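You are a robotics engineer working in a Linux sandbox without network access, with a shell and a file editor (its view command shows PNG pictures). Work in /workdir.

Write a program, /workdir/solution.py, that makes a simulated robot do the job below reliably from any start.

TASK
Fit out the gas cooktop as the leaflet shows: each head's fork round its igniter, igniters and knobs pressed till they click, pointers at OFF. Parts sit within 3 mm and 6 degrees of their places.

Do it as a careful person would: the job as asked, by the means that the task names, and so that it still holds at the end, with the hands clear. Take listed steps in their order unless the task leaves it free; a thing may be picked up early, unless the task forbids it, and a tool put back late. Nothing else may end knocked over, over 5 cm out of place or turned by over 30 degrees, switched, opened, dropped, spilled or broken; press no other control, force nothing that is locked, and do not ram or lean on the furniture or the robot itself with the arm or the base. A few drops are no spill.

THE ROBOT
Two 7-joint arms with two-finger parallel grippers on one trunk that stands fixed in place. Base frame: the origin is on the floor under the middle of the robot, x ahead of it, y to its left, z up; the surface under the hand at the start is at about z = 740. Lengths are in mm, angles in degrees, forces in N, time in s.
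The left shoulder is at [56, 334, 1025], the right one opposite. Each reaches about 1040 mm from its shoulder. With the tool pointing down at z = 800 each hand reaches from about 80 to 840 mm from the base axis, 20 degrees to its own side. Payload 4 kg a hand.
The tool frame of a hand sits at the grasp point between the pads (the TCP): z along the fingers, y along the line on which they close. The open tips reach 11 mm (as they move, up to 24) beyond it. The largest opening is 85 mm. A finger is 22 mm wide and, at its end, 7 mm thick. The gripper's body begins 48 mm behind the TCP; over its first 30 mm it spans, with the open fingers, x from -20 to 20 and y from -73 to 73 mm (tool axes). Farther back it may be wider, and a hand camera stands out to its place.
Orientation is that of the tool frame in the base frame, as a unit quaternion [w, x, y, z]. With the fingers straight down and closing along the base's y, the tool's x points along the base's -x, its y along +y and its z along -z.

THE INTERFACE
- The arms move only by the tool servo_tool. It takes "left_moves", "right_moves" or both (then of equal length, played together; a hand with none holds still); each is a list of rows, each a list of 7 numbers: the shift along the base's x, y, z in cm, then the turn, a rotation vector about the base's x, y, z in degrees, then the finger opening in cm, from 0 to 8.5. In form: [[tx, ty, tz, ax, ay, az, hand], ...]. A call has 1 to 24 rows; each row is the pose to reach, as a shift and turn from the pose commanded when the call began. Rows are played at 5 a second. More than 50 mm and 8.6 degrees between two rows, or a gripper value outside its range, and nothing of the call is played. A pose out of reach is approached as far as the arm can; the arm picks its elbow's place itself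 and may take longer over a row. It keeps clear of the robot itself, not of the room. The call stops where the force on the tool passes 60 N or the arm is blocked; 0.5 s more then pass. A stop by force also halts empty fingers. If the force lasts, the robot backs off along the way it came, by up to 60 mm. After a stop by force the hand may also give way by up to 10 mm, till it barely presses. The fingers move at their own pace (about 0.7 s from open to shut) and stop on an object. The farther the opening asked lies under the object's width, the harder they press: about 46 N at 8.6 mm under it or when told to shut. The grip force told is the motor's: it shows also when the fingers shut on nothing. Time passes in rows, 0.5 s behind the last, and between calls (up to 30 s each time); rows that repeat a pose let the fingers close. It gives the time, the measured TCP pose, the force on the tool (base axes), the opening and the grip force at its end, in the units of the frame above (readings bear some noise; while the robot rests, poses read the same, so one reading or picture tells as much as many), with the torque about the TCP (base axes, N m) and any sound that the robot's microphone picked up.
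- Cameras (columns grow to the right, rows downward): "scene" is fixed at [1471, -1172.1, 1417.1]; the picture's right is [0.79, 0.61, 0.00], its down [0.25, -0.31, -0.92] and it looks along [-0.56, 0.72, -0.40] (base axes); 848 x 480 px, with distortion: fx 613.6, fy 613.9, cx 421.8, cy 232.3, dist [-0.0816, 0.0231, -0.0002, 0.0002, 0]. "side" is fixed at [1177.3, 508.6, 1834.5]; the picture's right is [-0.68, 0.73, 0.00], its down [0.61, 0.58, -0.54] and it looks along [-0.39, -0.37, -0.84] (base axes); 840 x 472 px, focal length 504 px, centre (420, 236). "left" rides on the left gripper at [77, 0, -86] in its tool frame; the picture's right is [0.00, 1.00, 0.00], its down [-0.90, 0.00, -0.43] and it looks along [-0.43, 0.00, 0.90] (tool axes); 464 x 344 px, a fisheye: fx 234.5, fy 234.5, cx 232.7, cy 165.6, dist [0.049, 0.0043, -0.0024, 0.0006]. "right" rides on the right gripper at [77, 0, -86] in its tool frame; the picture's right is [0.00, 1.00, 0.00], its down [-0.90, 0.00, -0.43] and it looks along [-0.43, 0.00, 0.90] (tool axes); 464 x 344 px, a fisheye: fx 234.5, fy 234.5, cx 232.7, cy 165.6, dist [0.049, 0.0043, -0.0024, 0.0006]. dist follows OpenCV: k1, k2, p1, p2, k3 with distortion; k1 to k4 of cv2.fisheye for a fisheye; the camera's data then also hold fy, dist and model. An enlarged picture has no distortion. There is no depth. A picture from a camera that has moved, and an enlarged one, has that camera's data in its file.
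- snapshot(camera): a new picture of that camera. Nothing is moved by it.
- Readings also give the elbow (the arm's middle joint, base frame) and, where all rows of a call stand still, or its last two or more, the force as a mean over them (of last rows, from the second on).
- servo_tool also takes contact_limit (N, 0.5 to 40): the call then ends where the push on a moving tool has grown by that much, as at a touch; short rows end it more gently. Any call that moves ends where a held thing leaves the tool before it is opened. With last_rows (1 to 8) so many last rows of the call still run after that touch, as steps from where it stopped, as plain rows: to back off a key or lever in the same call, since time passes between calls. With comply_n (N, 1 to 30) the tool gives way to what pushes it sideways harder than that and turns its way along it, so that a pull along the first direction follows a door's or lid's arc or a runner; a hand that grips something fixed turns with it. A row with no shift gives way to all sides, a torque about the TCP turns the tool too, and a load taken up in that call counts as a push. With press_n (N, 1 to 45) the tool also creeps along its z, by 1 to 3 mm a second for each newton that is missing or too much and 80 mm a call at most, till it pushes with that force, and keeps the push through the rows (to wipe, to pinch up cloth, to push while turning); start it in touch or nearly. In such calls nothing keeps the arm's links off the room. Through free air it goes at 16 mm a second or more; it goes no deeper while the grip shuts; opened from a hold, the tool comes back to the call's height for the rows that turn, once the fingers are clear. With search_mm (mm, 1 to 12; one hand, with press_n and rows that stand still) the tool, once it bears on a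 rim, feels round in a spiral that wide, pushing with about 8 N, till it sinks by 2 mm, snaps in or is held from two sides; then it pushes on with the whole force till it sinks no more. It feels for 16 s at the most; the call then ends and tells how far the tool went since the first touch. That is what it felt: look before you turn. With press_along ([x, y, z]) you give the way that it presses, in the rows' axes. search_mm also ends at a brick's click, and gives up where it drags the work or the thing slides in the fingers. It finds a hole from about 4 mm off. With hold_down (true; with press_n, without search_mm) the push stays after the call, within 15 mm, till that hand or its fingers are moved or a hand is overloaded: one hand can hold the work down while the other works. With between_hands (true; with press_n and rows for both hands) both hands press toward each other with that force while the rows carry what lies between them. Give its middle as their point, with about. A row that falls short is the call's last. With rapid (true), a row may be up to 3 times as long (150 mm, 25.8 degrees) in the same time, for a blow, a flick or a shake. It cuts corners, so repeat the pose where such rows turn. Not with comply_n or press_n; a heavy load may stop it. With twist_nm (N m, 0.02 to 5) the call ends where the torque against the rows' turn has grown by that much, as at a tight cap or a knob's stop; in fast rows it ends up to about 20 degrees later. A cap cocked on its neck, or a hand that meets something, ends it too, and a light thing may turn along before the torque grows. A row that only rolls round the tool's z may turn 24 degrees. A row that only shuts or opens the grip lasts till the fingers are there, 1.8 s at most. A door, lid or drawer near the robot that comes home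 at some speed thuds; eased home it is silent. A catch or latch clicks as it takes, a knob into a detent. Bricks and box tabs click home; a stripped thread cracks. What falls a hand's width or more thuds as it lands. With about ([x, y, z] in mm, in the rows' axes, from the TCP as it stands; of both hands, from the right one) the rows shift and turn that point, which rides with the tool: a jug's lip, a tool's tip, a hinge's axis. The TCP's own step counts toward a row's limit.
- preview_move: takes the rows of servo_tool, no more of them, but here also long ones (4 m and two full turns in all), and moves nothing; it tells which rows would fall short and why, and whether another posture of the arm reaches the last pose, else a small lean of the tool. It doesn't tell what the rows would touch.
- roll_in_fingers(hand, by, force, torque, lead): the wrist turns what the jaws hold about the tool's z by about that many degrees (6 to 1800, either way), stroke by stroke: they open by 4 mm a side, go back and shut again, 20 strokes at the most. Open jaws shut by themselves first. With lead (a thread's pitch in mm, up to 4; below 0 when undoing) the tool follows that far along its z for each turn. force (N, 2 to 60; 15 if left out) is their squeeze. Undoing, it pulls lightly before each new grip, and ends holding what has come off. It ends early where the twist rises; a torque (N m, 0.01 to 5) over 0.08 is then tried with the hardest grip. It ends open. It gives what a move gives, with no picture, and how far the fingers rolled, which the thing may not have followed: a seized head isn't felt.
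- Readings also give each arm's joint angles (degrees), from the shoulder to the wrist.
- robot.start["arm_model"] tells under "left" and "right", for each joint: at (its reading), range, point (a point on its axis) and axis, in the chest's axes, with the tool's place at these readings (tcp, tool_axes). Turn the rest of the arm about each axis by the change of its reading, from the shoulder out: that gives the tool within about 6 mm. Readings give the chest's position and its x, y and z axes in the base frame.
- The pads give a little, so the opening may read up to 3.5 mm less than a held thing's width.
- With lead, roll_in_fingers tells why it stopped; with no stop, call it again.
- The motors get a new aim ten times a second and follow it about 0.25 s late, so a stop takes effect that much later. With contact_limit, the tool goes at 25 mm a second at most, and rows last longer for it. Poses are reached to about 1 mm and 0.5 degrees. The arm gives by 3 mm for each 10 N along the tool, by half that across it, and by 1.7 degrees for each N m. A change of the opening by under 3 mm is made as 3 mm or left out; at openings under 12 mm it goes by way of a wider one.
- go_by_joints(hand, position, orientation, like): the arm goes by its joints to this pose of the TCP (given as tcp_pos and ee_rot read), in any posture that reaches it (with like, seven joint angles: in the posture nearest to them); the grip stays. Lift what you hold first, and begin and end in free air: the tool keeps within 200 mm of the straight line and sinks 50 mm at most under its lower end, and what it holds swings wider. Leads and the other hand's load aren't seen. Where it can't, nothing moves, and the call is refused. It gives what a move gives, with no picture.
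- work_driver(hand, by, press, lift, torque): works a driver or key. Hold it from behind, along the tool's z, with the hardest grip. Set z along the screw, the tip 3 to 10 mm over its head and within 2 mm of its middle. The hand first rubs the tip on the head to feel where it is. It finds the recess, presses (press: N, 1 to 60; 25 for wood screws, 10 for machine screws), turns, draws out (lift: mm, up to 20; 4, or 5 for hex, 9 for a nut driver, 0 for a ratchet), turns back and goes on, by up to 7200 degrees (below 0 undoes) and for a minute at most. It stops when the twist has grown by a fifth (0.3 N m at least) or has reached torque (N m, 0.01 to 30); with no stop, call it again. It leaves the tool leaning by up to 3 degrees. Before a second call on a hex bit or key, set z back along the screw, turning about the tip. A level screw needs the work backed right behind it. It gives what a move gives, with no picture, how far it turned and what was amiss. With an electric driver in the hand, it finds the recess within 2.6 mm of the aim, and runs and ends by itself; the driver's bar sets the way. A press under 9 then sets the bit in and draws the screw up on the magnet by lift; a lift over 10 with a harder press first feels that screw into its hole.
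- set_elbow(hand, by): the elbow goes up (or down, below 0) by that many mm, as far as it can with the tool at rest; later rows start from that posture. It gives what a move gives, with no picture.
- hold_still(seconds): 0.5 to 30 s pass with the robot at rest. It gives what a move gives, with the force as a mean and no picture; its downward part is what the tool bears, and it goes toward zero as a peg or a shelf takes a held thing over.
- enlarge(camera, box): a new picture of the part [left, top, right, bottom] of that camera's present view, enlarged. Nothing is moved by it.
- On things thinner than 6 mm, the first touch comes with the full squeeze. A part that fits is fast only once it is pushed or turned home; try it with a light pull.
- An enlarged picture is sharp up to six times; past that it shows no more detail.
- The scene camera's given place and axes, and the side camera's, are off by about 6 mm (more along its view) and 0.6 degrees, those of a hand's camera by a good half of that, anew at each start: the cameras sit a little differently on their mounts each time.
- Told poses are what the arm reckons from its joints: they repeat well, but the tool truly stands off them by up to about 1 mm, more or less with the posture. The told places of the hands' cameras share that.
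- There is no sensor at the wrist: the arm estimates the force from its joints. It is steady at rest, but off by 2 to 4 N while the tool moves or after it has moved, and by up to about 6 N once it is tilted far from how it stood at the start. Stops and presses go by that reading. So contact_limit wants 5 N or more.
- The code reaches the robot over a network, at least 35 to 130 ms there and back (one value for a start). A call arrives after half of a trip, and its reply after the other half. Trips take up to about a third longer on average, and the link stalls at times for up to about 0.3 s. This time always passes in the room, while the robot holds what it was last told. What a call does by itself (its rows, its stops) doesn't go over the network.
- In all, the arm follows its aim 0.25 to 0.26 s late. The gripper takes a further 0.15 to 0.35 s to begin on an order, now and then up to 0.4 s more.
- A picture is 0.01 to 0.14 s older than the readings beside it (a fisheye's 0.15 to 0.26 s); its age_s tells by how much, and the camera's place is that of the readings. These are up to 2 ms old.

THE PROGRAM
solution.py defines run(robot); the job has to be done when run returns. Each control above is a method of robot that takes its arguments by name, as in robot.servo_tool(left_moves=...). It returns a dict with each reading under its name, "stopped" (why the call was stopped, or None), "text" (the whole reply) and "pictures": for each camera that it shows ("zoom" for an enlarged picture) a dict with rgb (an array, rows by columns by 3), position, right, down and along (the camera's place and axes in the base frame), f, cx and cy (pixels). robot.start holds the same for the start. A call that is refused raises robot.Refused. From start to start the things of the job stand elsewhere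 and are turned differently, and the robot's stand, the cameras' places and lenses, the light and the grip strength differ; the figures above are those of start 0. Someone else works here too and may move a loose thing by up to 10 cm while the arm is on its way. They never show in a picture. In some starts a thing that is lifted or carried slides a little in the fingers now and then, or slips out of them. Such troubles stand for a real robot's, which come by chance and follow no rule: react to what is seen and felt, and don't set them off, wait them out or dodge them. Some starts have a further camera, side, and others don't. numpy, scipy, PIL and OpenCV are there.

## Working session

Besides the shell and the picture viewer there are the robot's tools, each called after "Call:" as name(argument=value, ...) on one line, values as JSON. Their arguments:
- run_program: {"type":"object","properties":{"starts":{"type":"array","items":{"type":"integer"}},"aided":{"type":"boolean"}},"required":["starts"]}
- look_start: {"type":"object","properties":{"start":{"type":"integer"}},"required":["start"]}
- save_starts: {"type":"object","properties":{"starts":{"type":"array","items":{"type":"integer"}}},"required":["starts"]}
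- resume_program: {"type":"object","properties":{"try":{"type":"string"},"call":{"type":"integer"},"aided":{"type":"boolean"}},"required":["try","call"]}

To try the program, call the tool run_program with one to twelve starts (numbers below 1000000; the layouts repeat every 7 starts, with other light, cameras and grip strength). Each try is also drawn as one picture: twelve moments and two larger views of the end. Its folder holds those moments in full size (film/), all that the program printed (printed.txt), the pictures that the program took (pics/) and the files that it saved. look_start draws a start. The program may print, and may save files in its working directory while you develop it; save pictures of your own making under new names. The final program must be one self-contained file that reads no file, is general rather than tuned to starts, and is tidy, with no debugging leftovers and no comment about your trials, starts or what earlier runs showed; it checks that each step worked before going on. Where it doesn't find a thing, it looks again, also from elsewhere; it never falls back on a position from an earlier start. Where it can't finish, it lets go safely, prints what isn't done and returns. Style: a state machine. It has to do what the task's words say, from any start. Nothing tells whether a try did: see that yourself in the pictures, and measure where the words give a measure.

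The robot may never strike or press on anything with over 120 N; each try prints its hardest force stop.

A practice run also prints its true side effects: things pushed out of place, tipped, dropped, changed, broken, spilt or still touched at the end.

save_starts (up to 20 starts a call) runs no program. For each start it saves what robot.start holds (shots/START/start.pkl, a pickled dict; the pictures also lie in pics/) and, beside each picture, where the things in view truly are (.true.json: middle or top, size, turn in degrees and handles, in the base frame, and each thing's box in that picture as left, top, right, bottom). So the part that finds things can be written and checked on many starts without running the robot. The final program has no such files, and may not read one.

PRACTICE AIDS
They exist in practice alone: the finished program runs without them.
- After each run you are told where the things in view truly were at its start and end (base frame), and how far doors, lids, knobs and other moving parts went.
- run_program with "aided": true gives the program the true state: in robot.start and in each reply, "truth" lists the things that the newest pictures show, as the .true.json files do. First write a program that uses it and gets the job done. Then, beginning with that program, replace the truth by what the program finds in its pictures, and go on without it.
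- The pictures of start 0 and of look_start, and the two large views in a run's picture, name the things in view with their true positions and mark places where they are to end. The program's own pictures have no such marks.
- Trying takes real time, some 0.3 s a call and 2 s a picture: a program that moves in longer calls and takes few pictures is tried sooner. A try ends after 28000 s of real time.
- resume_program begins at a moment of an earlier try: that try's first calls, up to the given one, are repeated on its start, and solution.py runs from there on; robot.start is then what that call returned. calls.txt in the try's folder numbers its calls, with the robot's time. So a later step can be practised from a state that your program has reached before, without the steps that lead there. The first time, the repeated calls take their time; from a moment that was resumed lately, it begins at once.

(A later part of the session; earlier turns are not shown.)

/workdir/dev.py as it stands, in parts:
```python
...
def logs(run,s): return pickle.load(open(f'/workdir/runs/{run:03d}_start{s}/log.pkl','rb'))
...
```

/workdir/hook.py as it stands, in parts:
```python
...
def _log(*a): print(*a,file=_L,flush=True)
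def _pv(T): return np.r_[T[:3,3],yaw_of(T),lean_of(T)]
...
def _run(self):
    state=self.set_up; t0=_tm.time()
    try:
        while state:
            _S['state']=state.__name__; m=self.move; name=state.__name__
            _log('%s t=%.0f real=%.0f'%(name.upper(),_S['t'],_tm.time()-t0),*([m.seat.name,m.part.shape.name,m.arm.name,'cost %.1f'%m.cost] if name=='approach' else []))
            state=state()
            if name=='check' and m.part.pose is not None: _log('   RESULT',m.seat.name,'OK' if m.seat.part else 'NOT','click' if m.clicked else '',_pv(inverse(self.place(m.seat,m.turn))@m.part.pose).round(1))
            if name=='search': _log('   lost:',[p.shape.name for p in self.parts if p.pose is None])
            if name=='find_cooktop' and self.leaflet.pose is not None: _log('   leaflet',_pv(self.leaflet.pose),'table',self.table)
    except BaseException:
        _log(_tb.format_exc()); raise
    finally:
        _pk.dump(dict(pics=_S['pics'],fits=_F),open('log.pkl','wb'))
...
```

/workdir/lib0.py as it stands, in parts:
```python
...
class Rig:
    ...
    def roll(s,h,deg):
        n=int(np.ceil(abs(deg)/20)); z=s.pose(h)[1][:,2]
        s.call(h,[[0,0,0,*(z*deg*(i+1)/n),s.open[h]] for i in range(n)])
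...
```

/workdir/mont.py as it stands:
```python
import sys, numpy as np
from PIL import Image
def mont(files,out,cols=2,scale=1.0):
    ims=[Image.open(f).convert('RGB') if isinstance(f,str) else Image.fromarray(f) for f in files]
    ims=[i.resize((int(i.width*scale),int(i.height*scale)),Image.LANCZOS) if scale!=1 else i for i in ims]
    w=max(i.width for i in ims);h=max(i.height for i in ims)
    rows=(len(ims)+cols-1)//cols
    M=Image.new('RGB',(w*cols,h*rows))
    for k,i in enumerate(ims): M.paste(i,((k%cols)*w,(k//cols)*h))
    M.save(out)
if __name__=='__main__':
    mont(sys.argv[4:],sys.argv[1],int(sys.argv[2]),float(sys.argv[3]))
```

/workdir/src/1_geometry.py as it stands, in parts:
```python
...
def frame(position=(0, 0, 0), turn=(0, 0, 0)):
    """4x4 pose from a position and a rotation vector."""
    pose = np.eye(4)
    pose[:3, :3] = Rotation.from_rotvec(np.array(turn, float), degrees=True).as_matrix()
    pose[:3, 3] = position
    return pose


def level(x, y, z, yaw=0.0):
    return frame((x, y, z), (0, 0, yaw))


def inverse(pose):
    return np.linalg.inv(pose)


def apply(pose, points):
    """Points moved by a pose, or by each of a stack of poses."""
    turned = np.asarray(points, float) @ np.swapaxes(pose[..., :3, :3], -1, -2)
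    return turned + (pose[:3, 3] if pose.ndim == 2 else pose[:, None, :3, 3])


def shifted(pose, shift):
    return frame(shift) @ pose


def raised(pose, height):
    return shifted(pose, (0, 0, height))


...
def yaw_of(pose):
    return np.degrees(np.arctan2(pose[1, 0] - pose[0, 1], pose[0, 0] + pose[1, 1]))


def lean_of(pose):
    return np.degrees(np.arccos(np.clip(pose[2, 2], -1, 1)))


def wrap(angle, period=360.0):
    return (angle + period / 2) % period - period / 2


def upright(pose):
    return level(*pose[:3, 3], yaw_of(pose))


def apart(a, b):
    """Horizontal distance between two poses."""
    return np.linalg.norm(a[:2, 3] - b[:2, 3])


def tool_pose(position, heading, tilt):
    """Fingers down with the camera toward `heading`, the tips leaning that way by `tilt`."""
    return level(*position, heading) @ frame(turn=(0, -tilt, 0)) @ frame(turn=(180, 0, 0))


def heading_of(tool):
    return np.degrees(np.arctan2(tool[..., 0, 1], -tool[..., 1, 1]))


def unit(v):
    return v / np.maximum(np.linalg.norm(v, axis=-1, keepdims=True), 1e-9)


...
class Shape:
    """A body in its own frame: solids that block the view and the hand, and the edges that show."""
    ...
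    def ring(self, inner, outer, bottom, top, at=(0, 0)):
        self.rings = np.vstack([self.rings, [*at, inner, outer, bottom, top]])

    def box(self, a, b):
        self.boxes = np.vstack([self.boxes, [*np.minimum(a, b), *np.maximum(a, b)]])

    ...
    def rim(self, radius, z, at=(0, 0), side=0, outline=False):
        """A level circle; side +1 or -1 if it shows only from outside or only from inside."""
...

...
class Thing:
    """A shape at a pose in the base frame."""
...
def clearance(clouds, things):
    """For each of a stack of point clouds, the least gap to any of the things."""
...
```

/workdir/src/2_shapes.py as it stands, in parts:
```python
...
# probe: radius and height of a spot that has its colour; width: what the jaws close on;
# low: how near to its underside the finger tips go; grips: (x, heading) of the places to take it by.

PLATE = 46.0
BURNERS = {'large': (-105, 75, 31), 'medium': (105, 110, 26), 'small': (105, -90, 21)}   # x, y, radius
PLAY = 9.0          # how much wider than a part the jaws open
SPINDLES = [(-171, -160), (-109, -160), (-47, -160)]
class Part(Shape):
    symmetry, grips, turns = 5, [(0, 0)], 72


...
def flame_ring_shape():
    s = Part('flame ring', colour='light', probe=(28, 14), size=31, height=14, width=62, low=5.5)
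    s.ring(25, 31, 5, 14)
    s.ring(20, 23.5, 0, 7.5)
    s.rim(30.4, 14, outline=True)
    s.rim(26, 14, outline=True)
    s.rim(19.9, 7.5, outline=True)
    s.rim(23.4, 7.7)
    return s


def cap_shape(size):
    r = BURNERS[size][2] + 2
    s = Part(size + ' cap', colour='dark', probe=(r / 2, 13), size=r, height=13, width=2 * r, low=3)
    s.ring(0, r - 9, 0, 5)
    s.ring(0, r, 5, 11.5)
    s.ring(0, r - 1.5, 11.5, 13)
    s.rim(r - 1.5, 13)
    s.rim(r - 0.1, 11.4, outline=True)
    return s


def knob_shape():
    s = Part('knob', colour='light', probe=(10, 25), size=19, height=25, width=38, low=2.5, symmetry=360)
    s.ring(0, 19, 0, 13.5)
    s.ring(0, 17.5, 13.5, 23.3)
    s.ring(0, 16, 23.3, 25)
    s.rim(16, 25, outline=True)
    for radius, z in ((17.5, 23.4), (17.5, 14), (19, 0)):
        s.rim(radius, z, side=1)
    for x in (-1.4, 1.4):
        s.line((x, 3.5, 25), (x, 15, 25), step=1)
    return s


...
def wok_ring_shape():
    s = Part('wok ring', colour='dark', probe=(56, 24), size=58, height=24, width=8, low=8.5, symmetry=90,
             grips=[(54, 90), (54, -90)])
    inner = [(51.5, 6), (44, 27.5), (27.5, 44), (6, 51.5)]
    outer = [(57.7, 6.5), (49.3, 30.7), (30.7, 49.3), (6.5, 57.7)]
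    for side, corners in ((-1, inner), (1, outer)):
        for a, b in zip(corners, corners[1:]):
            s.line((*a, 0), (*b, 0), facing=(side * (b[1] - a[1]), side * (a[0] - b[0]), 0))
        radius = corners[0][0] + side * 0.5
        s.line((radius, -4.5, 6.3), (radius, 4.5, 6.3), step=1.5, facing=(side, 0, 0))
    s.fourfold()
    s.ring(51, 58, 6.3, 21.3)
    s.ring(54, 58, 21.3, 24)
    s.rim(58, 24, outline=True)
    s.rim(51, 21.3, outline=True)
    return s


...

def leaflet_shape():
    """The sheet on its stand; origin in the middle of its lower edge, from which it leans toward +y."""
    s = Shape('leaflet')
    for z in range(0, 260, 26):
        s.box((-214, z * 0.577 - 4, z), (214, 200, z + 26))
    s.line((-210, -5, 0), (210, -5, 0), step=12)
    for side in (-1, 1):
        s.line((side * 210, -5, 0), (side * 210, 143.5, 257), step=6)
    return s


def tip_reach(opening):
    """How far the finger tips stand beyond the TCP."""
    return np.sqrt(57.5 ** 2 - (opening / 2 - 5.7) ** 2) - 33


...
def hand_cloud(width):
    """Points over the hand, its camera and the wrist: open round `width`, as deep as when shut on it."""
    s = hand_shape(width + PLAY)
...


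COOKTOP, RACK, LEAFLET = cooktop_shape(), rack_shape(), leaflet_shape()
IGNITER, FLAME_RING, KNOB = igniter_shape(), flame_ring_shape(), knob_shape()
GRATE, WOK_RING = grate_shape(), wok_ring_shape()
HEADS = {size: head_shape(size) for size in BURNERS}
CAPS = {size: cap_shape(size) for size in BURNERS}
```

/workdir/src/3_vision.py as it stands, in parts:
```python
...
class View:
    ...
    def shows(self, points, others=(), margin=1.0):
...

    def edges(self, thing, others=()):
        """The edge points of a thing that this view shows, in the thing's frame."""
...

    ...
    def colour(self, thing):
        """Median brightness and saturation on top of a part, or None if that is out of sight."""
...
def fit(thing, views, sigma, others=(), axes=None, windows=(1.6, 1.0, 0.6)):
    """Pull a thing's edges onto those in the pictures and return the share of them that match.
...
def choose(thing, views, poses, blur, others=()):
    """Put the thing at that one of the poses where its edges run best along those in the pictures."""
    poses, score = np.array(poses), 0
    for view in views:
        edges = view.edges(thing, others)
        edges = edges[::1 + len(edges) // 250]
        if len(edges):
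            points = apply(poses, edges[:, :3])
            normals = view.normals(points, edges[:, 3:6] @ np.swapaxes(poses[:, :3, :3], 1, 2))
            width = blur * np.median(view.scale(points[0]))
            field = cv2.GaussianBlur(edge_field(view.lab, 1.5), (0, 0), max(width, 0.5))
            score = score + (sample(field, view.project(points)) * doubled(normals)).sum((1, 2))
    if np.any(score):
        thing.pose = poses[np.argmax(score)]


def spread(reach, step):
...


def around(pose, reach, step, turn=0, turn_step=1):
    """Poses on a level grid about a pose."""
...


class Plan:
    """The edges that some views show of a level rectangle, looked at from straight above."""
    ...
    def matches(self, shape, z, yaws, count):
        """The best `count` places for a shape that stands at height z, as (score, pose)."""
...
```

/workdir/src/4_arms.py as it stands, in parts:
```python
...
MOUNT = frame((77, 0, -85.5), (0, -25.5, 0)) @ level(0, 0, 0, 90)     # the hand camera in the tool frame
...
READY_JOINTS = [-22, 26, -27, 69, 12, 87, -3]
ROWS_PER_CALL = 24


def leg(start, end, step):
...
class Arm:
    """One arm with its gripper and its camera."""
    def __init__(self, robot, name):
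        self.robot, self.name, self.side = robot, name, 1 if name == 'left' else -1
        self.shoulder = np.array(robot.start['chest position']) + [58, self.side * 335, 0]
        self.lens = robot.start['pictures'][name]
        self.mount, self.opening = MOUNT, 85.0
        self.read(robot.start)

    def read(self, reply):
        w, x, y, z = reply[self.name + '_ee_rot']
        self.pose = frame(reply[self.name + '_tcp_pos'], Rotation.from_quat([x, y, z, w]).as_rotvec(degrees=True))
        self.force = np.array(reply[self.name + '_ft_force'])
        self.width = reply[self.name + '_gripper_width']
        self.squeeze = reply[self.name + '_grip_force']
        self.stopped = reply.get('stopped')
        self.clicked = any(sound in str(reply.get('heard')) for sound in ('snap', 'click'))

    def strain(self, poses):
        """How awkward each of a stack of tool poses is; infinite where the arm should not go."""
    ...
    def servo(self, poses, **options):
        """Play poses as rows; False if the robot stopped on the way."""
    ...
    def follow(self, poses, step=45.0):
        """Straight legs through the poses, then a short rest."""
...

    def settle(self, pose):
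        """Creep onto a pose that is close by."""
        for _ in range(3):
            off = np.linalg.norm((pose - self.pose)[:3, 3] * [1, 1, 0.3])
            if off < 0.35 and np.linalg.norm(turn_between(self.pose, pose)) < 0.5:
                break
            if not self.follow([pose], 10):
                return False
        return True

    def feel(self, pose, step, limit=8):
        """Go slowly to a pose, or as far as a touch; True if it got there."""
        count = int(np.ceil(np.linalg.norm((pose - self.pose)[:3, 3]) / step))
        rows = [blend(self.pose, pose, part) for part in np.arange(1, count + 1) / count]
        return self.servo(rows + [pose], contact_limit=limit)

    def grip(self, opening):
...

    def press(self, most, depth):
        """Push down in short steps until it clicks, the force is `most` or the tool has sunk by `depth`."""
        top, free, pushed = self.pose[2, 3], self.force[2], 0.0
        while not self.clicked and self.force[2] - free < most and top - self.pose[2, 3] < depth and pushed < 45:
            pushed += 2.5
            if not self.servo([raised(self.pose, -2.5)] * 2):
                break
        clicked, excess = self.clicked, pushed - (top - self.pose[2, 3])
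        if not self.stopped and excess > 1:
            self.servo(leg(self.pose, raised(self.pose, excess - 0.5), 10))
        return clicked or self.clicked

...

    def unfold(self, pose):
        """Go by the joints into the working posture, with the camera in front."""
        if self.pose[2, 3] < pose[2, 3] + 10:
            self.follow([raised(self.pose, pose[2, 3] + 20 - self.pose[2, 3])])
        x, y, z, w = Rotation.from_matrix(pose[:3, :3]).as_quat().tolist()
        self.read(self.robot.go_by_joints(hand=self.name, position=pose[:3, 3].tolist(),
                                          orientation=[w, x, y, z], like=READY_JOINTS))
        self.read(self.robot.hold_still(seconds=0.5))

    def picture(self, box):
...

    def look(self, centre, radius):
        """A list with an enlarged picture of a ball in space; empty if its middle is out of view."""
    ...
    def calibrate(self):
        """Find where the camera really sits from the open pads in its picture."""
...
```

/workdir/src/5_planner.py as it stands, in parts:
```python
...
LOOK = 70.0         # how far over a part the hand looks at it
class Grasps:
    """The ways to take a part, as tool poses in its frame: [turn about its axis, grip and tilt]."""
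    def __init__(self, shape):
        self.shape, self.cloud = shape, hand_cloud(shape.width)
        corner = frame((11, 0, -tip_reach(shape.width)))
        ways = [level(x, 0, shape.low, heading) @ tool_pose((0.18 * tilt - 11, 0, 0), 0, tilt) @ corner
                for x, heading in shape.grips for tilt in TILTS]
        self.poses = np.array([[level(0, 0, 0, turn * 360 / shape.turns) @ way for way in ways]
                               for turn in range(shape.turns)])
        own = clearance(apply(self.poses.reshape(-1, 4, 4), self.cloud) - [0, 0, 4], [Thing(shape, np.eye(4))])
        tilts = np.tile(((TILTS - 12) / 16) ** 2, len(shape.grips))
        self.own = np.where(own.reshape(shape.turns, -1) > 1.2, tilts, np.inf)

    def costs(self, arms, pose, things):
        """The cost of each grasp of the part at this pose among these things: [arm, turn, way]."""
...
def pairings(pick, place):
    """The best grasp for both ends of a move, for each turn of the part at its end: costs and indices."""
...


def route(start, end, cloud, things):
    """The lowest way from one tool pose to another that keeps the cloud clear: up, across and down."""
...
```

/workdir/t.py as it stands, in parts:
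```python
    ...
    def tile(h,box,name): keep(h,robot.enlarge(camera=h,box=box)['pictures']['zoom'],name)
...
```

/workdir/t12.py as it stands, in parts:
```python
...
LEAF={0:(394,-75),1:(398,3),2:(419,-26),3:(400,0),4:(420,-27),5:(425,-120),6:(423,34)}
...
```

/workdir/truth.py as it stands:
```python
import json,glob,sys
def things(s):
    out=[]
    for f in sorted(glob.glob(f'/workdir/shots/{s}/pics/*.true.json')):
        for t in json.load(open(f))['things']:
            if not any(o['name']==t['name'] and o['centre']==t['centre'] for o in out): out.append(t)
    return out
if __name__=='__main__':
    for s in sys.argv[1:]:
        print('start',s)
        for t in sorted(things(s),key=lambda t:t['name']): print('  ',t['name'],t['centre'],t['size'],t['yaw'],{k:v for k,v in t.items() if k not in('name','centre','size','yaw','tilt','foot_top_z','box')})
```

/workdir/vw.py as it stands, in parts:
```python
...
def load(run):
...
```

View /workdir/v/a.png

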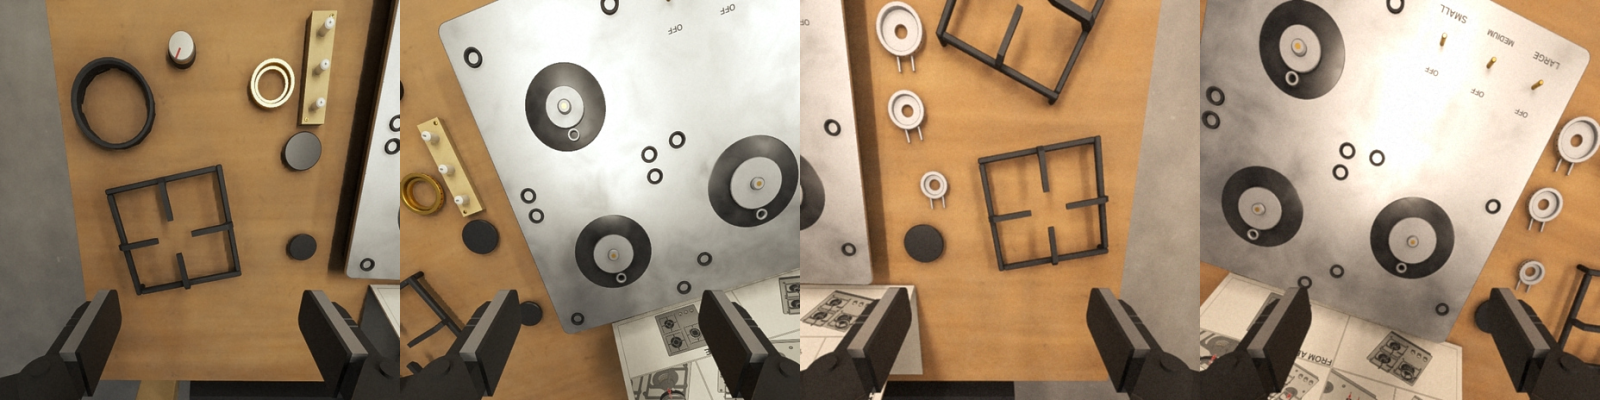

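```bash
cd /workdir && cp -r src old/src_009 && python3 - <<'EOF'
import re
def sub(f,a,b,cnt=1):
    s=open(f).read(); assert a in s,(f,a); open(f,'w').write(s.replace(a,b,cnt))
f='src/2_shapes.py'
sub(f,"""    s.rim(r - 0.1, 11.4, outline=True)
""","""    s.rim(r - 0.1, 11.4, outline=True)
    s.rim(r - 0.1, 6.6, side=1)
""")
sub(f,"s.ring(0, r, 5, 11.5)","s.ring(0, r - 0.1, 5, 11.5)")
sub(f,"symmetry, grips, turns = 5, [(0, 0)], 72","symmetry, grips, turns, flats = 5, [(0, 0)], 72, 1")
sub(f,"width=38, low=2.5, symmetry=360)","width=35.5, low=2.5, symmetry=360,\n             grips=[(0, 22.5)], flats=9)")
sub(f,"# low: how near to its underside the finger tips go; grips: (x, heading) of the places to take it by.",
"# low: how near to its underside the finger tips go; grips: (x, heading) of the places to take it by;\n# turns: in how many steps round its axis these repeat; flats: every which of those is safe from rolling.")
s=open(f).read()
a=s.index('def leaflet_shape'); b=s.index('def tip_reach')
s=s[:a]+'''def leaflet_shape():
    """The strip behind the cooktop in which the leaflet leans on its stand, in the cooktop's frame."""
    s = Shape('leaflet')
    for z in range(0, 260, 26):
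        s.box((-340, 245 + z * 0.577, z - PLATE), (340, 460, z + 26 - PLATE))
    return s


'''+s[b:]
open(f,'w').write(s)
f='src/3_vision.py'
sub(f,'''    if np.any(score):
        thing.pose = poses[np.argmax(score)]''','''    if np.any(score):
        moved = ((poses - thing.pose)[:, :3, 3] ** 2).sum(1)
        thing.pose = poses[np.argmax(score * (1 - 0.1 * np.sqrt(moved / max(moved.max(), 1))))]''')
f='src/4_arms.py'
s=open(f).read()
a=s.index('    def settle'); b=s.index('    def feel')
s=s[:a]+'''    def lower(self, pose, heights):
        """Come down over a pose in steps, each of which takes out the error of the one before."""
        return all(self.follow([raised(pose, height)], 25) for height in heights)

'''+s[b:]
a=s.index('    def press'); b=s.index('    def unfold')
s=s[:a]+'''    def press(self, force):
        """Push straight down, giving way to the sides, and ease off again."""
        self.servo([self.pose] * 8, press_n=force, press_along=DOWN, comply_n=2)
        self.ease_off()

    def probe(self):
        """Feel round for the way in, from a rim."""
        self.servo([self.pose] * 3, press_n=10, press_along=DOWN, search_mm=4)
        self.ease_off()

    def ease_off(self):
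        if not self.stopped:
            self.servo([self.pose] * 5, press_n=3, press_along=DOWN, comply_n=2)

'''+s[b:]
s=s.replace("ROWS_PER_CALL = 24\n","ROWS_PER_CALL = 24\nDOWN = [0, 0, -1]\n")
s=s.replace("self.mount, self.opening = MOUNT, 85.0","self.mount, self.opening, self.clicked = MOUNT, 85.0, False")
s=s.replace("self.clicked = any(","self.clicked |= any(")
open(f,'w').write(s)
f='src/5_planner.py'
sub(f,"""tilts, np.inf)
""","""tilts, np.inf)
        self.own[np.arange(shape.turns) % shape.flats > 0] = np.inf
""")
EOF
cat > src/6_job.py <<'EOF'
# ---------------------------------------------------------------- the job

TABLE = 740.0
WIDE = [92, 0, 372, 280]
RELAY_SPOTS = [(-55, -62, 0), (-120, -70, 0), (20, -130, 0),          # where to change grip, in the cooktop's frame
               *itertools.product((-440, 440), (-40, 60), [-PLATE])]
MOST_TRIES = 8


class Seat:
    """Where a part belongs, in the cooktop's frame.

    entry: how far over that pose the part begins to engage; under: the seat of the part that carries it."""

    def __init__(self, name, shape, pose, entry, under=None, clicks=False):
        self.name, self.shape, self.pose, self.entry, self.under = name, shape, pose, entry, under
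        self.clicks, self.part = clicks, None


def leaflet_steps():
    """The seats, step by step as the leaflet orders them."""
    igniters, heads, caps, knobs, grates = {}, {}, {}, {}, {}
    for (size, (x, y, r)), spindle in zip(BURNERS.items(), SPINDLES):
        igniters[size] = Seat(size + ' igniter', IGNITER, level(x, y + r + 12, 1.5), 8, clicks=True)
        heads[size] = Seat(size + ' head', HEADS[size], level(x, y, 8), 27)
        caps[size] = Seat(size + ' cap', CAPS[size], level(x, y, 15), 5, heads[size])
        knobs[size] = Seat(size + ' knob', KNOB, level(*spindle, 5.5), 13, clicks=True)
        grates[size] = Seat(size + ' grate', GRATE, level(x, y, 0), 5)
    x, y, _ = BURNERS['large']
    flame_ring = Seat('flame ring', FLAME_RING, level(x, y, 14.3), 5, heads['large'])
    caps['large'] = Seat('large cap', CAPS['large'], level(x, y, 23.2), 5, flame_ring)
    wok_ring = Seat('wok ring', WOK_RING, level(x, y, 45.7), 6.3, grates['large'])
    return [list(step) for step in (igniters.values(), heads.values(), [flame_ring], caps.values(),
                                    knobs.values(), grates.values(), [wok_ring])]


class Move:
    """One part's way into a seat: by which arm and grasp, and turned by how much from the seat's pose."""

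    def __init__(self, cost, part, seat, arm, grasp, turn):
        self.cost, self.part, self.seat, self.arm, self.grasp, self.turn = cost, part, seat, arm, grasp, turn
        self.origin, self.held, self.pushes = part.pose, inverse(grasp), [25, 35, 45]


class Job:
    """The state machine: each state is a method that returns the next one."""

    def __init__(self, robot):
        self.robot, self.arms = robot, [Arm(robot, 'left'), Arm(robot, 'right')]
        self.steps = leaflet_steps()
        self.seats = [seat for step in self.steps for seat in step]
        self.parts = [Thing(seat.shape, None) for seat in self.seats]
        self.tries = {part: 0 for part in self.parts}
        self.grasps = {shape: Grasps(shape) for shape in {seat.shape for seat in self.seats}}
        self.cooktop, self.leaflet, self.rack = Thing(COOKTOP, None), Thing(LEAFLET, None), Thing(RACK, None)
        self.table, self.move, self.lookouts, self.surveys = TABLE, None, [], 0

    def run(self):
        state = self.set_up
        while state:
            state = state()

    # ------------------------------------------------------------ what is known

    def things(self, without=None):
        everything = [self.cooktop, self.leaflet, self.rack, *self.parts]
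        return [thing for thing in everything if thing.pose is not None and thing is not without]

    def near(self, thing, reach=200):
        return [other for other in self.things(thing)
                if other.shape in (COOKTOP, LEAFLET) or apart(other.pose, thing.pose) < reach]

    def seated(self):
        return [seat.part for seat in self.seats if seat.part]

    def loose(self):
        return [part for part in self.parts if part not in self.seated()]

    def place(self, seat, turn=0):
        return upright(self.cooktop.pose @ seat.pose) @ level(0, 0, 0, turn)

    def goal(self):
        """The tool pose that puts the held part into its seat, leaning toward the middle of what carries it."""
        move = self.move
        place = self.place(move.seat, move.turn)
        if move.seat.under:
            place[:2, 3] += 0.65 * (move.seat.under.part.pose - place)[:2, 3]
        return place @ inverse(move.held)

    # ------------------------------------------------------------ moving

    def home(self, arm):
        return tool_pose((540, arm.side * 430, self.table + 320), 0, 10)

    def travel(self, arm, pose, load=None):
        """Take the hand to a pose over everything in the way, once the other hand has made room."""
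        other = self.arms[arm is self.arms[0]]
        if other.pose[1, 3] * other.side < 400 or other.pose[2, 3] < self.table + 280:
            other.follow(route(other.pose, self.home(other), hand_cloud(other.opening - PLAY), self.things()))
        cloud = hand_cloud(arm.width - PLAY)
        if load:
            cloud = np.vstack([cloud, apply(self.move.held, load.shape.cloud(8))])
        return arm.follow(route(arm.pose, pose, cloud, self.things(load)), 35 if load else 48)

    def holding(self):
        arm = self.move.arm
        return arm.opening == 0 and abs(arm.width - self.move.part.shape.width) < 4

    # ------------------------------------------------------------ seeing

    def close_up(self, arm, thing):
        return arm.look(apply(thing.pose, (0, 0, thing.shape.height / 2)), max(thing.shape.size + 10, 22))

    def sight(self, thing, views, reach, turn):
        """Refit a standing thing that is known within `reach` mm and `turn` degrees; True if it is there."""
        before, others = thing.pose, self.near(thing)
        turn = turn if thing.shape.symmetry > 5 else 0
        choose(thing, views, around(thing.pose, reach, 1), 0.6, others)
        choose(thing, views, around(thing.pose, 0, 1, turn, 1), 0.4, others)
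        quality = fit(thing, views, (2, 2, 1, 0.01, 0.01, 3 if turn else 0.01), others)
        colours = [colour for colour in (view.colour(thing) for view in views) if colour]
        dark = colours and np.mean(colours, 0)[0] < 0.55
        if quality > 0.55 and (dark or thing.shape.colour != 'dark'):
            return True
        thing.pose = before
        return False

    def see_held(self):
        """Refit the part between the pads, where it may have slid; True if it is there."""
        move, arm, part = self.move, self.move.arm, self.move.part
        part.pose = arm.pose @ move.held
        if not self.holding():
            return False
        views = self.close_up(arm, part)
        part.pose = arm.pose @ move.held
        pads = level(*apply(arm.pose, (0, 0, tip_reach(arm.width) - 8)), heading_of(arm.pose))
        slides = [pads @ frame((x, 0, z)) @ inverse(pads) for x in spread(3, 0.5) for z in spread(8, 1)]
        choose(part, views, np.array(slides) @ part.pose, 0.25)
        if part.shape.symmetry == 360:
            choose(part, views, around(part.pose, 0, 1, 12, 1), 0.3)
        quality = fit(part, views, (1, 0.4, 1.5, 1, 2, 2), axes=pads, windows=(0.9, 0.6))
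        move.held = inverse(arm.pose) @ part.pose
        return quality > 0.45

    def see_seat(self, arm, seat):
        """Refit the cooktop from what lies round a seat, and the part that carries the seat."""
        spot, before = self.place(seat)[:3, 3], self.cooktop.pose
        views = arm.look(spot, 130) + (arm.look(spot, seat.shape.size + 22) if seat.shape.size < 50 else [])
        others = self.things(self.cooktop)
        choose(self.cooktop, views, around(before, 3, 0.75), 0.5, others)
        if fit(self.cooktop, views, (1.5, 1.5, 1.5, 0.1, 0.1, 0.3), others, frame(spot)) < 0.45:
            self.cooktop.pose = before
            return False
        for thing in [self.leaflet, *self.seated()]:
            thing.pose = self.cooktop.pose @ inverse(before) @ thing.pose
        base = seat.under and seat.under.part
        return not base or fit(base, views, (1, 1, 0.5, 0.1, 0.1, 1), self.things(base)) > 0.4

    def scan(self, arm, z):
        """Look for the things whose place is not known on the level z in view."""
        view = arm.picture(WIDE)
        for thing in [*self.loose(), self.rack]:
            if thing.pose is not None and self.in_plain_view(view, thing):
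                if not self.sight(thing, [view], 2, 2) and not self.sight(thing, self.close_up(arm, thing), 4, 6):
                    thing.pose = None
        reach = 0.85 * (view.eye[2] - z)
        centre = view.eye + view.camera[:3, 2] * (z - view.eye[2]) / view.camera[2, 2]
        plan = Plan([view], centre[:2] - reach, centre[:2] + reach, 1.5)
        for shape in (GRATE, WOK_RING, RACK, *HEADS.values(), FLAME_RING, *CAPS.values(), KNOB, IGNITER):
            lost = [thing for thing in [*self.parts, self.rack] if thing.shape is shape and thing.pose is None]
            turn = 4 if shape in (GRATE, RACK) else shape.symmetry / 2
            for pose in self.candidates(plan, shape, z, len(lost) + 3) if lost else []:
                thing = Thing(shape, pose)
                if lost and self.is_free(thing) and self.sight(thing, self.close_up(arm, thing), 4, turn):
                    lost.pop().pose = thing.pose

    def candidates(self, plan, shape, z, count):
        yaws = np.arange(0, shape.symmetry, 3) if shape in (GRATE, RACK) else [90]
        poses = [pose for score, pose in plan.matches(shape, z, yaws, count) if score > 0.45]
        if shape is IGNITER and self.rack.pose is not None:
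            poses = [self.rack.pose @ level(x, 0, 6.5) for x in (-45, 0, 45)] + poses
        return poses

    def in_plain_view(self, view, thing):
        points = apply(thing.pose, thing.shape.edges[:, :3])
        steep = unit(view.eye - thing.pose[:3, 3])[2] > 0.8
        return steep and view.shows(points, self.near(thing)).mean() > 0.8

    def is_free(self, thing):
        """Whether a thing could stand there, beside those that are known."""
        cloud = apply(thing.pose, np.vstack([thing.shape.cloud(8), [0, 0, 0]])) + [0, 0, 4]
        others = [other for other in self.near(thing, 260)
                  if other is not self.leaflet and not (thing.shape is IGNITER and other is self.rack)]
        return clearance(cloud[None], others)[0] > -3.5 and all(apart(o.pose, thing.pose) > 15 for o in others)

    # ------------------------------------------------------------ choosing

    def best_move(self, part, seat):
        """The cheapest move that brings a part into a seat, if need be by way of a relay spot."""
        grasps, others = self.grasps[part.shape], self.things(part)
        turns = np.arange(part.shape.turns) * 360 / part.shape.turns
        pick = grasps.costs(self.arms, upright(part.pose), self.near(part, 300))
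        place = grasps.costs(self.arms, self.place(seat), others)

        def move(cost, to, turn, index):
            return Move(cost, part, to, self.arms[index[0]], grasps.poses[index[1], index[2]], turn)

        costs, indices = pairings(pick, place)
        costs = np.where(turns % part.shape.symmetry == 0, costs + np.abs(wrap(turns)) * 1e-4, np.inf)
        moves = [move(costs.min(), seat, turns[costs.argmin()], indices[costs.argmin()])]
        for position in RELAY_SPOTS if costs.min() > 4 else []:
            spot = Seat('relay', part.shape, level(*position), 0)
            if apart(self.place(spot), part.pose) < 20:
                continue
            footprint = apply(self.place(spot), part.shape.cloud(8)) + [0, 0, 1]
            if clearance(footprint[None], others)[0] > 6:
                there = grasps.costs(self.arms, self.place(spot), others)
                costs, choices = [], []
                for turn in range(len(turns)):
                    first = pick + np.roll(there, 0, axis=1)
                (first, indices), (second, _) = pairings(pick, there), pairings(there, place)
                fits = (turns[:, None] + turns) % part.shape.symmetry == 0
                total = first + np.where(fits, second, np.inf).min(1) + 4
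                moves.append(move(total.min(), spot, turns[total.argmin()], indices[total.argmin()]))
        return min(moves, key=lambda move: move.cost)

    # ------------------------------------------------------------ states

    def set_up(self):
        for arm in self.arms:
            arm.unfold(self.home(arm))
            if not arm.calibrate():
                arm.follow([shifted(self.home(arm), (60, arm.side * 60, -60))])
                arm.calibrate()
        return self.find_cooktop

    def find_cooktop(self):
        views = []
        for x in (600, 680, 540):
            for arm in self.arms:
                self.travel(arm, tool_pose((x, arm.side * 90, self.table + 300), -20 * arm.side, 10))
                views.append(arm.picture(WIDE))
            plan = Plan(views, (350, -350), (1000, 350), 3)
            self.cooktop.pose = plan.matches(COOKTOP, self.table + PLATE, np.arange(60, 120, 1.5), 1)[0][1]
            if fit(self.cooktop, views, (5, 5, 8, 0.01, 0.01, 2), windows=(5, 3, 2)) > 0.5:
                self.table, self.leaflet.pose = self.cooktop.pose[2, 3] - PLATE, self.cooktop.pose
                self.lookouts = self.all_lookouts()
                return self.search
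        return self.finish

    def all_lookouts(self):
        spots = [(540, 430, 10), (720, 430, 20)], [(400, 450, 5), (600, 260, 10), (780, 300, 25), (640, 560, 15)]
        return [(arm, tool_pose((x, arm.side * y, self.table + 320), 0, tilt), self.table)
                for group in spots for arm in self.arms[::-1] for x, y, tilt in group]

    def search(self):
        """Go through the lookouts until every part's place is known."""
        while self.lookouts and any(part.pose is None for part in self.parts):
            arm, pose, z = self.lookouts.pop(0)
            arm.opening = 85.0
            self.travel(arm, pose)
            self.scan(arm, z)
        return self.choose_move

    def lose(self, part):
        """Forget where a part is and search for it, first about where it was last."""
        arm, (x, y) = self.move.arm, part.pose[:2, 3]
        part.pose = None
        heading = np.degrees(np.arctan2(y - arm.shoulder[1], x - arm.shoulder[0]))
        poses = np.array([tool_pose((x, y, self.table + 250), heading, tilt) @ frame((-back, 0, 0))
                          for tilt in TILTS for back in (0, 40, 80)])
        pose = poses[np.argmin(arm.strain(poses) + np.tile([0, 0.5, 1.5], len(TILTS)))]
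        self.lookouts = [(arm, pose, self.table), (arm, pose, self.table + PLATE), *self.all_lookouts()]
        return self.search

    def choose_move(self):
        """Take the next step of the leaflet, with the part of it that is best at hand."""
        step = next(([s for s in step if not s.part] for step in self.steps if not all(s.part for s in step)), [])
        self.move = None
        for shape in {seat.shape: None for seat in step}:
            parts = [part for part in self.loose()
                     if part.shape is shape and part.pose is not None and self.tries[part] < MOST_TRIES]
            moves = [[self.best_move(part, seat) for part in parts] for seat in step if seat.shape is shape]
            if parts:
                for row, column in zip(*linear_sum_assignment([[min(m.cost, 99) for m in row] for row in moves])):
                    if self.move is None or moves[row][column].cost < self.move.cost:
                        self.move = moves[row][column]
        if self.move is None or not np.isfinite(self.move.cost):
            return self.finish
        return self.approach

    def approach(self):
        move, arm, part = self.move, self.move.arm, self.move.part
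        self.tries[part] += 1
        arm.opening = min(part.shape.width + PLAY, 85)
        self.travel(arm, raised(upright(part.pose) @ move.grasp, LOOK))
        if not self.sight(part, self.close_up(arm, part), 5, 12):
            return self.lose(part)
        if apart(part.pose, move.origin) > 4 or abs(wrap(yaw_of(part.pose) - yaw_of(move.origin))) > 6:
            return self.choose_move
        return self.grasp

    def grasp(self):
        move, arm, part = self.move, self.move.arm, self.move.part
        pose, top = upright(part.pose) @ move.grasp, part.shape.height - part.shape.low
        if arm.lower(pose, [top + 14, top + 4]) and arm.feel(pose, 5):
            arm.grip(0)
            move.held = inverse(arm.pose) @ part.pose
            move.held[1, 3] = inverse(move.grasp)[1, 3]
            if self.holding() and arm.follow([raised(pose, 20)], 6) and self.see_held():
                return self.carry
        return self.put_back

    def put_back(self):
        """Set whatever is still held down where it came from, and look for the part anew."""
        move, arm, part = self.move, self.move.arm, self.move.part
        pose = move.origin @ inverse(move.held)
        if self.holding() and self.travel(arm, raised(pose, 20), part):
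            arm.feel(raised(pose, -1), 3)
            part.pose = move.origin
        arm.grip(part.shape.width + PLAY)
        arm.follow([raised(arm.pose, LOOK)])
        return self.lose(part)

    def carry(self):
        move, arm, part, seat = self.move, self.move.arm, self.move.part, self.move.seat
        heading = np.radians(heading_of(self.goal()))
        back = 0 if part.shape.size > 50 else part.shape.width / 2 + 14
        pose = shifted(self.goal(), (-back * np.cos(heading), -back * np.sin(heading), seat.entry + 30))
        self.travel(arm, pose, part)
        if not self.see_held():
            return self.put_back
        self.see_seat(arm, seat)
        return self.align

    def align(self):
        move, arm, entry = self.move, self.move.arm, self.move.seat.entry
        for _ in range(3):
            goal = self.goal()
            arm.follow([raised(goal, max(arm.pose[2, 3] - goal[2, 3], entry + 22))], 20)
            arm.lower(goal, [entry + 13, entry + 5])
            if not self.see_held():
                return self.put_back
            if np.linalg.norm((self.goal() - goal)[:3, 3] * [1, 1, 0.3]) < 1:
                break
        return self.seat_part

    def seat_part(self):
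        move, arm, seat = self.move, self.move.arm, self.move.seat
        goal, arm.clicked = self.goal(), False
        arm.feel(raised(goal, -1.5), 2.5)
        if arm.pose[2, 3] - goal[2, 3] > (4 if seat.clicks else 2.5) and seat.entry:
            arm.probe()
        if seat.clicks and not arm.clicked:
            arm.press(0.55 * arm.squeeze)
        return self.release

    def release(self):
        arm, part = self.move.arm, self.move.part
        part.pose = arm.pose @ self.move.held
        arm.grip(part.shape.width + PLAY)
        arm.follow([raised(arm.pose, 30), raised(arm.pose, LOOK)], 25)
        return self.check

    def check(self):
        move, arm, part, seat = self.move, self.move.arm, self.move.part, self.move.seat
        views, others, place = self.close_up(arm, part), self.near(part), self.place(seat, move.turn)
        choose(part, views, [*around(part.pose, 2, 0.5), *around(place, 2, 0.5)], 0.3, others)
        if fit(part, views, (1, 1, 1, 1.5, 1.5, 2), others, windows=(0.9, 0.6)) < 0.4:
            return self.lose(part)
        off = inverse(place) @ part.pose
        turned = abs(yaw_of(off)) if part.shape.symmetry > 5 else 0
        if apart(place, part.pose) < 2.2 and abs(off[2, 3]) < 3 and max(lean_of(off), turned) < 4:
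            if not seat.clicks or arm.clicked:
                seat.part = part
            elif move.pushes:
                return self.push_home
        return self.choose_move

    def push_home(self):
        """Press a part that has not clicked yet with the finger tips, which can push harder than the grip."""
        move, arm, part = self.move, self.move.arm, self.move.part
        arm.grip(5)
        pose = self.goal()
        top = apply(part.pose, (0, 0, part.shape.probe[1]))
        pose = shifted(pose, top - apply(pose, (-10, 0, tip_reach(5))))
        arm.lower(pose, [16, 7])
        arm.feel(raised(pose, -2), 2.5)
        while move.pushes and not arm.clicked:
            arm.press(move.pushes.pop(0))
        arm.follow([raised(pose, 20)], 25)
        arm.opening = part.shape.width + PLAY
        arm.follow([raised(self.goal(), LOOK)], 25)
        return self.check

    def finish(self):
        for arm in self.arms:
            self.travel(arm, self.home(arm))
        undone = [seat.name for seat in self.seats if not seat.part]
        print('Not done: ' + ', '.join(undone) if undone else 'The cooktop is fitted out.')


def run(robot):
    Job(robot).run()
EOF
python3 - <<'EOF'
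def sub(f,a,b,cnt=1):
    s=open(f).read(); assert a in s,(f,a); open(f,'w').write(s.replace(a,b,cnt))
sub('/workdir/src/6_job.py',"""                costs, choices = [], []
                for turn in range(len(turns)):
                    first = pick + np.roll(there, 0, axis=1)
""","")
EOF
cat t12.py
```

```text
exec(open('/workdir/dev.py').read().replace('[1-3]','[1-6]'))
TN={'pan grate':GRATE,'burner knob':KNOB,'wok ring':WOK_RING,'flame ring':FLAME_RING,'igniter':IGNITER,**{k+' burner head':HEADS[k] for k in BURNERS},**{k+' burner cap':CAPS[k] for k in BURNERS}}
LEAF={0:(394,-75),1:(398,3),2:(419,-26),3:(400,0),4:(420,-27),5:(425,-120),6:(423,34)}
class R: pass
def world(s):
    r=R(); r.start=pickle.load(open(f'shots/{s}/start.pkl','rb')); j=Job(r)
    for t in things(s):
        if t['name']=='gas cooktop': j.cooktop.pose=level(*t['centre'][:2],786,t['yaw']); continue
        sh=TN[t['name']]; p=next(p for p in j.parts if p.shape is sh and p.pose is None)
        p.pose=level(*t['centre'][:2],746.5 if sh is IGNITER else 740,t['yaw'])@level(0,-8.5 if 'head' in sh.name else 0,0)
    for p in j.parts:
        if p.pose is None: p.pose=level(695,275,746.5) if p.shape is IGNITER else level(790,440,740,110)
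    j.rack.pose=level(740,275,740); j.leaflet.pose=level(*LEAF[s],740,90)
    return j
if __name__=='__main__':
  for s in map(int,sys.argv[1:]):
    j=world(s); print('start',s)
    for k in range(25):
        t0=time.time()
        if j.choose_move()!=j.approach: break
        m=j.move; a=m.part.pose@m.grasp; b=j.goal(); t1=time.time()
        cloud=np.vstack([hand_cloud(m.part.shape.width-PLAY),apply(m.held,m.part.shape.cloud(8))]); w=route(raised(a,20),raised(b,m.seat.entry+30),cloud,j.things(m.part))
        print('  %-14s %-10s %-5s cost %.1f tilt %2.0f head %4.0f %4.0f'%(m.seat.name,m.part.shape.name[-10:],m.arm.name,m.cost,180-lean_of(a),heading_of(a),heading_of(b)),a[:3,3].round(),[int(p[2,3]) for p in w],'%.1fs %.1fs'%(t1-t0,time.time()-t1))
        m.part.pose=j.place(m.seat,m.turn); m.seat.part=m.part
    print([s.name for s in j.seats if not s.part])
```

```bash
cd /workdir && cat > ed.py <<'EOF'
def sub(f,a,b,cnt=1):
    f={'1':'src/1_geometry.py','2':'src/2_shapes.py','3':'src/3_vision.py','4':'src/4_arms.py','5':'src/5_planner.py','6':'src/6_job.py'}.get(f,f)
    s=open(f).read(); assert a in s,(f,a); open(f,'w').write(s.replace(a,b,cnt))
def between(f,a,b,new):
    f={'1':'src/1_geometry.py','2':'src/2_shapes.py','3':'src/3_vision.py','4':'src/4_arms.py','5':'src/5_planner.py','6':'src/6_job.py'}.get(f,f)
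    s=open(f).read(); i=s.index(a); j=s.index(b,i); open(f,'w').write(s[:i]+new+s[j:])
EOF
python3 - <<'EOF'
from ed import *
sub('2',"symmetry, grips, turns, flats = 5, [(0, 0)], 72, 1","symmetry, grips, turns = 5, [(0, 0)], 72")
sub('2',"flats=9","turns=8")
sub('2',"# turns: in how many steps round its axis these repeat; flats: every which of those is safe from rolling.","# turns: in how many steps round its axis these repeat.")
sub('5',"        self.own[np.arange(shape.turns) % shape.flats > 0] = np.inf\n","")
sub('t12.py',"j.leaflet.pose=level(*LEAF[s],740,90)","j.leaflet.pose=j.cooktop.pose")
sub('hook.py',"'click' if m.clicked else ''","'click' if m.arm.clicked and m.seat.clicks else ''")
sub('hook.py',"            if name=='find_cooktop' and self.leaflet.pose is not None: _log('   leaflet',_pv(self.leaflet.pose),'table',self.table)\n","")
EOF
python3 t12.py 0 1 2 3 4 5 6 | awk '/^start|^\[/{print;next} /knob|relay/||$0~/cost ([3-9]|[1-9][0-9])/{print}' | cut -c1-120
```

```text
start 0
  small head     small head right cost 3.1 tilt 35 head   -0   -7 [ 577. -327.  766.] [831, 877] 0.1s 0.2s
  small knob     knob       left  cost 2.0 tilt 30 head  -20  -25 [861. 312. 768.] [833, 862] 0.9s 0.2s
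  relay          knob       left  cost 4.6 tilt 20 head   -3  -25 [785. 440. 768.] [863, 863, 844] 0.9s 0.3s
  large knob     knob       right cost 0.3 tilt 20 head   20   20 [712. -74. 814.] [862] 0.4s 0.0s
  medium knob    knob       left  cost 5.2 tilt 35 head  -27  -25 [895. 398. 768.] [847, 862] 0.2s 0.3s
[]
start 1
  relay          small head right cost 4.8 tilt 15 head   45   25 [ 587. -262.  766.] [831, 842] 0.3s 0.2s
['large cap', 'large knob', 'medium knob', 'small knob', 'large grate', 'medium grate', 'small grate', 'wok ring']
start 2
  relay          small head right cost 5.1 tilt 15 head   44   20 [ 570. -283.  766.] [831, 842] 0.3s 0.1s
['large cap', 'small cap', 'large knob', 'medium knob', 'small knob', 'large grate', 'medium grate', 'small grate', 'wok
start 3
  small head     small head right cost 4.2 tilt 25 head   51   30 [ 596. -315.  766.] [831, 877] 0.3s 0.1s
  relay          small cap  left  cost 8.9 tilt  5 head  -41   10 [500. 281. 766.] [790, 795] 0.9s 0.1s
  small knob     knob       left  cost 2.9 tilt 35 head  -36  -27 [877. 372. 768.] [817, 862] 1.1s 0.1s
  relay          knob       left  cost 4.7 tilt 20 head   -3  -27 [785. 440. 768.] [863, 863, 844] 0.7s 0.3s
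  medium knob    knob       right cost 0.8 tilt 20 head   17   17 [730. -71. 814.] [862] 0.4s 0.0s
  relay          knob       left  cost 5.5 tilt 20 head  -50  -27 [805. 339. 768.] [863, 863, 844] 0.2s 0.3s
  large knob     knob       right cost 0.4 tilt 20 head   17   17 [730. -71. 814.] [864, 864, 862] 0.0s 0.0s
[]
start 4
  small head     small head right cost 3.1 tilt 35 head    4    4 [ 586. -303.  766.] [831, 831, 877] 0.1s 0.2s
  relay          small cap  left  cost 5.7 tilt  5 head    3   39 [444. 297. 766.] [815, 815, 795] 1.6s 0.1s
['large cap', 'large knob', 'medium knob', 'small knob', 'large grate', 'medium grate', 'small grate', 'wok ring']
start 5
  small head     small head right cost 3.4 tilt 35 head    3   -1 [ 595. -304.  766.] [831, 877] 0.1s 0.1s
  small knob     knob       left  cost 3.1 tilt 35 head  -24  -24 [861. 295. 768.] [832, 862] 0.8s 0.1s
  relay          knob       left  cost 5.6 tilt 25 head  -29  -24 [768. 347. 768.] [863, 863, 844] 0.5s 0.3s
  large knob     knob       right cost 0.7 tilt 25 head   21   21 [744. -71. 814.] [862] 0.3s 0.0s
  relay          knob       left  cost 6.7 tilt 25 head   -3  -24 [784. 440. 768.] [863, 863, 844] 0.1s 0.3s
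  medium knob    knob       right cost 1.9 tilt 25 head   21   21 [744. -71. 814.] [862] 0.0s 0.0s
[]
start 6
  relay          small head right cost 6.8 tilt 20 head   45   24 [ 588. -284.  766.] [831, 831, 842] 0.3s 0.1s
['large cap', 'large knob', 'medium knob', 'small knob', 'large grate', 'medium grate', 'small grate', 'wok ring']
```

```bash
cd /workdir && cat t10.py | cut -c1-250; python3 - <<'EOF'
exec(open('dev.py').read())
L=logs(7,5); print(type(L), len(L))
for k,p in (L.items() if isinstance(L,dict) else enumerate(L)): print(k, {a:(b.shape if hasattr(b,'shape') else b) for a,b in p.items() if a in('tag','name','rgb','position','box','w')} if isinstance(p,dict) else type(p))
EOF
```

```text
from dev import *
from t1 import padcal,find_cooktop
ims=[]
for s in range(0,7):
    L=logs(7,s); M={h:padcal(L,h)[0] for h in ('left','right')}
    if s==0: print([(p['name'],p['hand'],np.round(p['tcp'][0]),p['rgb'].shape) for p in L if p['name'] in('top','side')])
    vs=[mk(p,M[p['hand']]) for p in L if p['name']=='top']; ck,_=find_cooktop(vs[:1])
    vs=[mk([p for p in L if p['name']==n and p['hand']==h][0],M[h]) for n in ('top','side') for h in M]
    stand=frame(turn=(0,0,90))@frame(turn=(60,0,0))
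    t=Thing(LEAFLET,level(400,0,740)@stand); t0=time.time()
    P=np.array([p@stand for p in around(level(400,0,740),100,5,8,2)]); choose(t,vs[:2],P,3,[ck]); t1=time.time()-t0
    q=fit(t,vs[:2],(5,5,2,.1,2,2),[ck],windows=(6,4,2,1.5)); print(s,'%.2f %.1fs'%(q,t1),pv(t.pose))
    if s in(0,3,5): ims+=[overlay(v,[t],[ck],k=1,window=1.5) for v in vs]
mont(ims,'v/a.png',4)
<class 'list'> 40
0 {'position': (3,), 'rgb': (480, 848, 3), 'name': 'start_scene'}
1 {'position': (3,), 'rgb': (344, 464, 3), 'name': 'start_right', 'w': 85.0}
2 {'position': (3,), 'rgb': (344, 464, 3), 'name': 'start_left', 'w': 85.0}
3 {'position': (3,), 'rgb': (472, 840, 3), 'name': 'start_side'}
4 {'position': (3,), 'rgb': (464, 464, 3), 'name': 'pads', 'w': 85.1}
5 {'position': (3,), 'rgb': (464, 464, 3), 'name': 'padL', 'w': 85.1}
6 {'position': (3,), 'rgb': (464, 464, 3), 'name': 'padR', 'w': 85.1}
7 {'position': (3,), 'rgb': (464, 464, 3), 'name': 'pads', 'w': 39.5}
8 {'position': (3,), 'rgb': (464, 464, 3), 'name': 'pads', 'w': 0.0}
9 {'position': (3,), 'rgb': (344, 464, 3), 'name': 'side_raw', 'w': 85.1}
10 {'position': (3,), 'rgb': (464, 464, 3), 'name': 'side', 'w': 85.1}
11 {'position': (3,), 'rgb': (344, 464, 3), 'name': 'side_raw', 'w': 85.1}
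12 {'position': (3,), 'rgb': (464, 464, 3), 'name': 'side', 'w': 85.1}
13 {'position': (3,), 'rgb': (344, 464, 3), 'name': 'top_raw', 'w': 85.1}
14 {'position': (3,), 'rgb': (464, 464, 3), 'name': 'top', 'w': 85.1}
15 {'position': (3,), 'rgb': (464, 464, 3), 'name': 'pads_top', 'w': 85.1}
16 {'position': (3,), 'rgb': (344, 464, 3), 'name': 'top_raw', 'w': 85.1}
17 {'position': (3,), 'rgb': (464, 464, 3), 'name': 'top', 'w': 85.1}
18 {'position': (3,), 'rgb': (344, 464, 3), 'name': 'top_raw', 'w': 85.1}
19 {'position': (3,), 'rgb': (464, 464, 3), 'name': 'top', 'w': 85.1}
20 {'position': (3,), 'rgb': (344, 464, 3), 'name': 'side_raw', 'w': 85.1}
21 {'position': (3,), 'rgb': (464, 464, 3), 'name': 'side', 'w': 85.1}
22 {'position': (3,), 'rgb': (464, 464, 3), 'name': 'pads', 'w': 85.1}
23 {'position': (3,), 'rgb': (464, 464, 3), 'name': 'padL', 'w': 85.1}
24 {'position': (3,), 'rgb': (464, 464, 3), 'name': 'padR', 'w': 85.1}
25 {'position': (3,), 'rgb': (464, 464, 3), 'name': 'pads', 'w': 39.9}
26 {'position': (3,), 'rgb': (464, 464, 3), 'name': 'pads', 'w': 0.0}
27 {'position': (3,), 'rgb': (344, 464, 3), 'name': 'side_raw', 'w': 85.1}
28 {'position': (3,), 'rgb': (464, 464, 3), 'name': 'side', 'w': 85.1}
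29 {'position': (3,), 'rgb': (344, 464, 3), 'name': 'side_raw', 'w': 85.1}
30 {'position': (3,), 'rgb': (464, 464, 3), 'name': 'side', 'w': 85.1}
31 {'position': (3,), 'rgb': (344, 464, 3), 'name': 'top_raw', 'w': 85.1}
32 {'position': (3,), 'rgb': (464, 464, 3), 'name': 'top', 'w': 85.1}
33 {'position': (3,), 'rgb': (464, 464, 3), 'name': 'pads_top', 'w': 85.1}
34 {'position': (3,), 'rgb': (344, 464, 3), 'name': 'top_raw', 'w': 85.1}
35 {'position': (3,), 'rgb': (464, 464, 3), 'name': 'top', 'w': 85.1}
36 {'position': (3,), 'rgb': (344, 464, 3), 'name': 'top_raw', 'w': 85.1}
37 {'position': (3,), 'rgb': (464, 464, 3), 'name': 'top', 'w': 85.1}
38 {'position': (3,), 'rgb': (344, 464, 3), 'name': 'side_raw', 'w': 85.1}
39 {'position': (3,), 'rgb': (464, 464, 3), 'name': 'side', 'w': 85.1}
```

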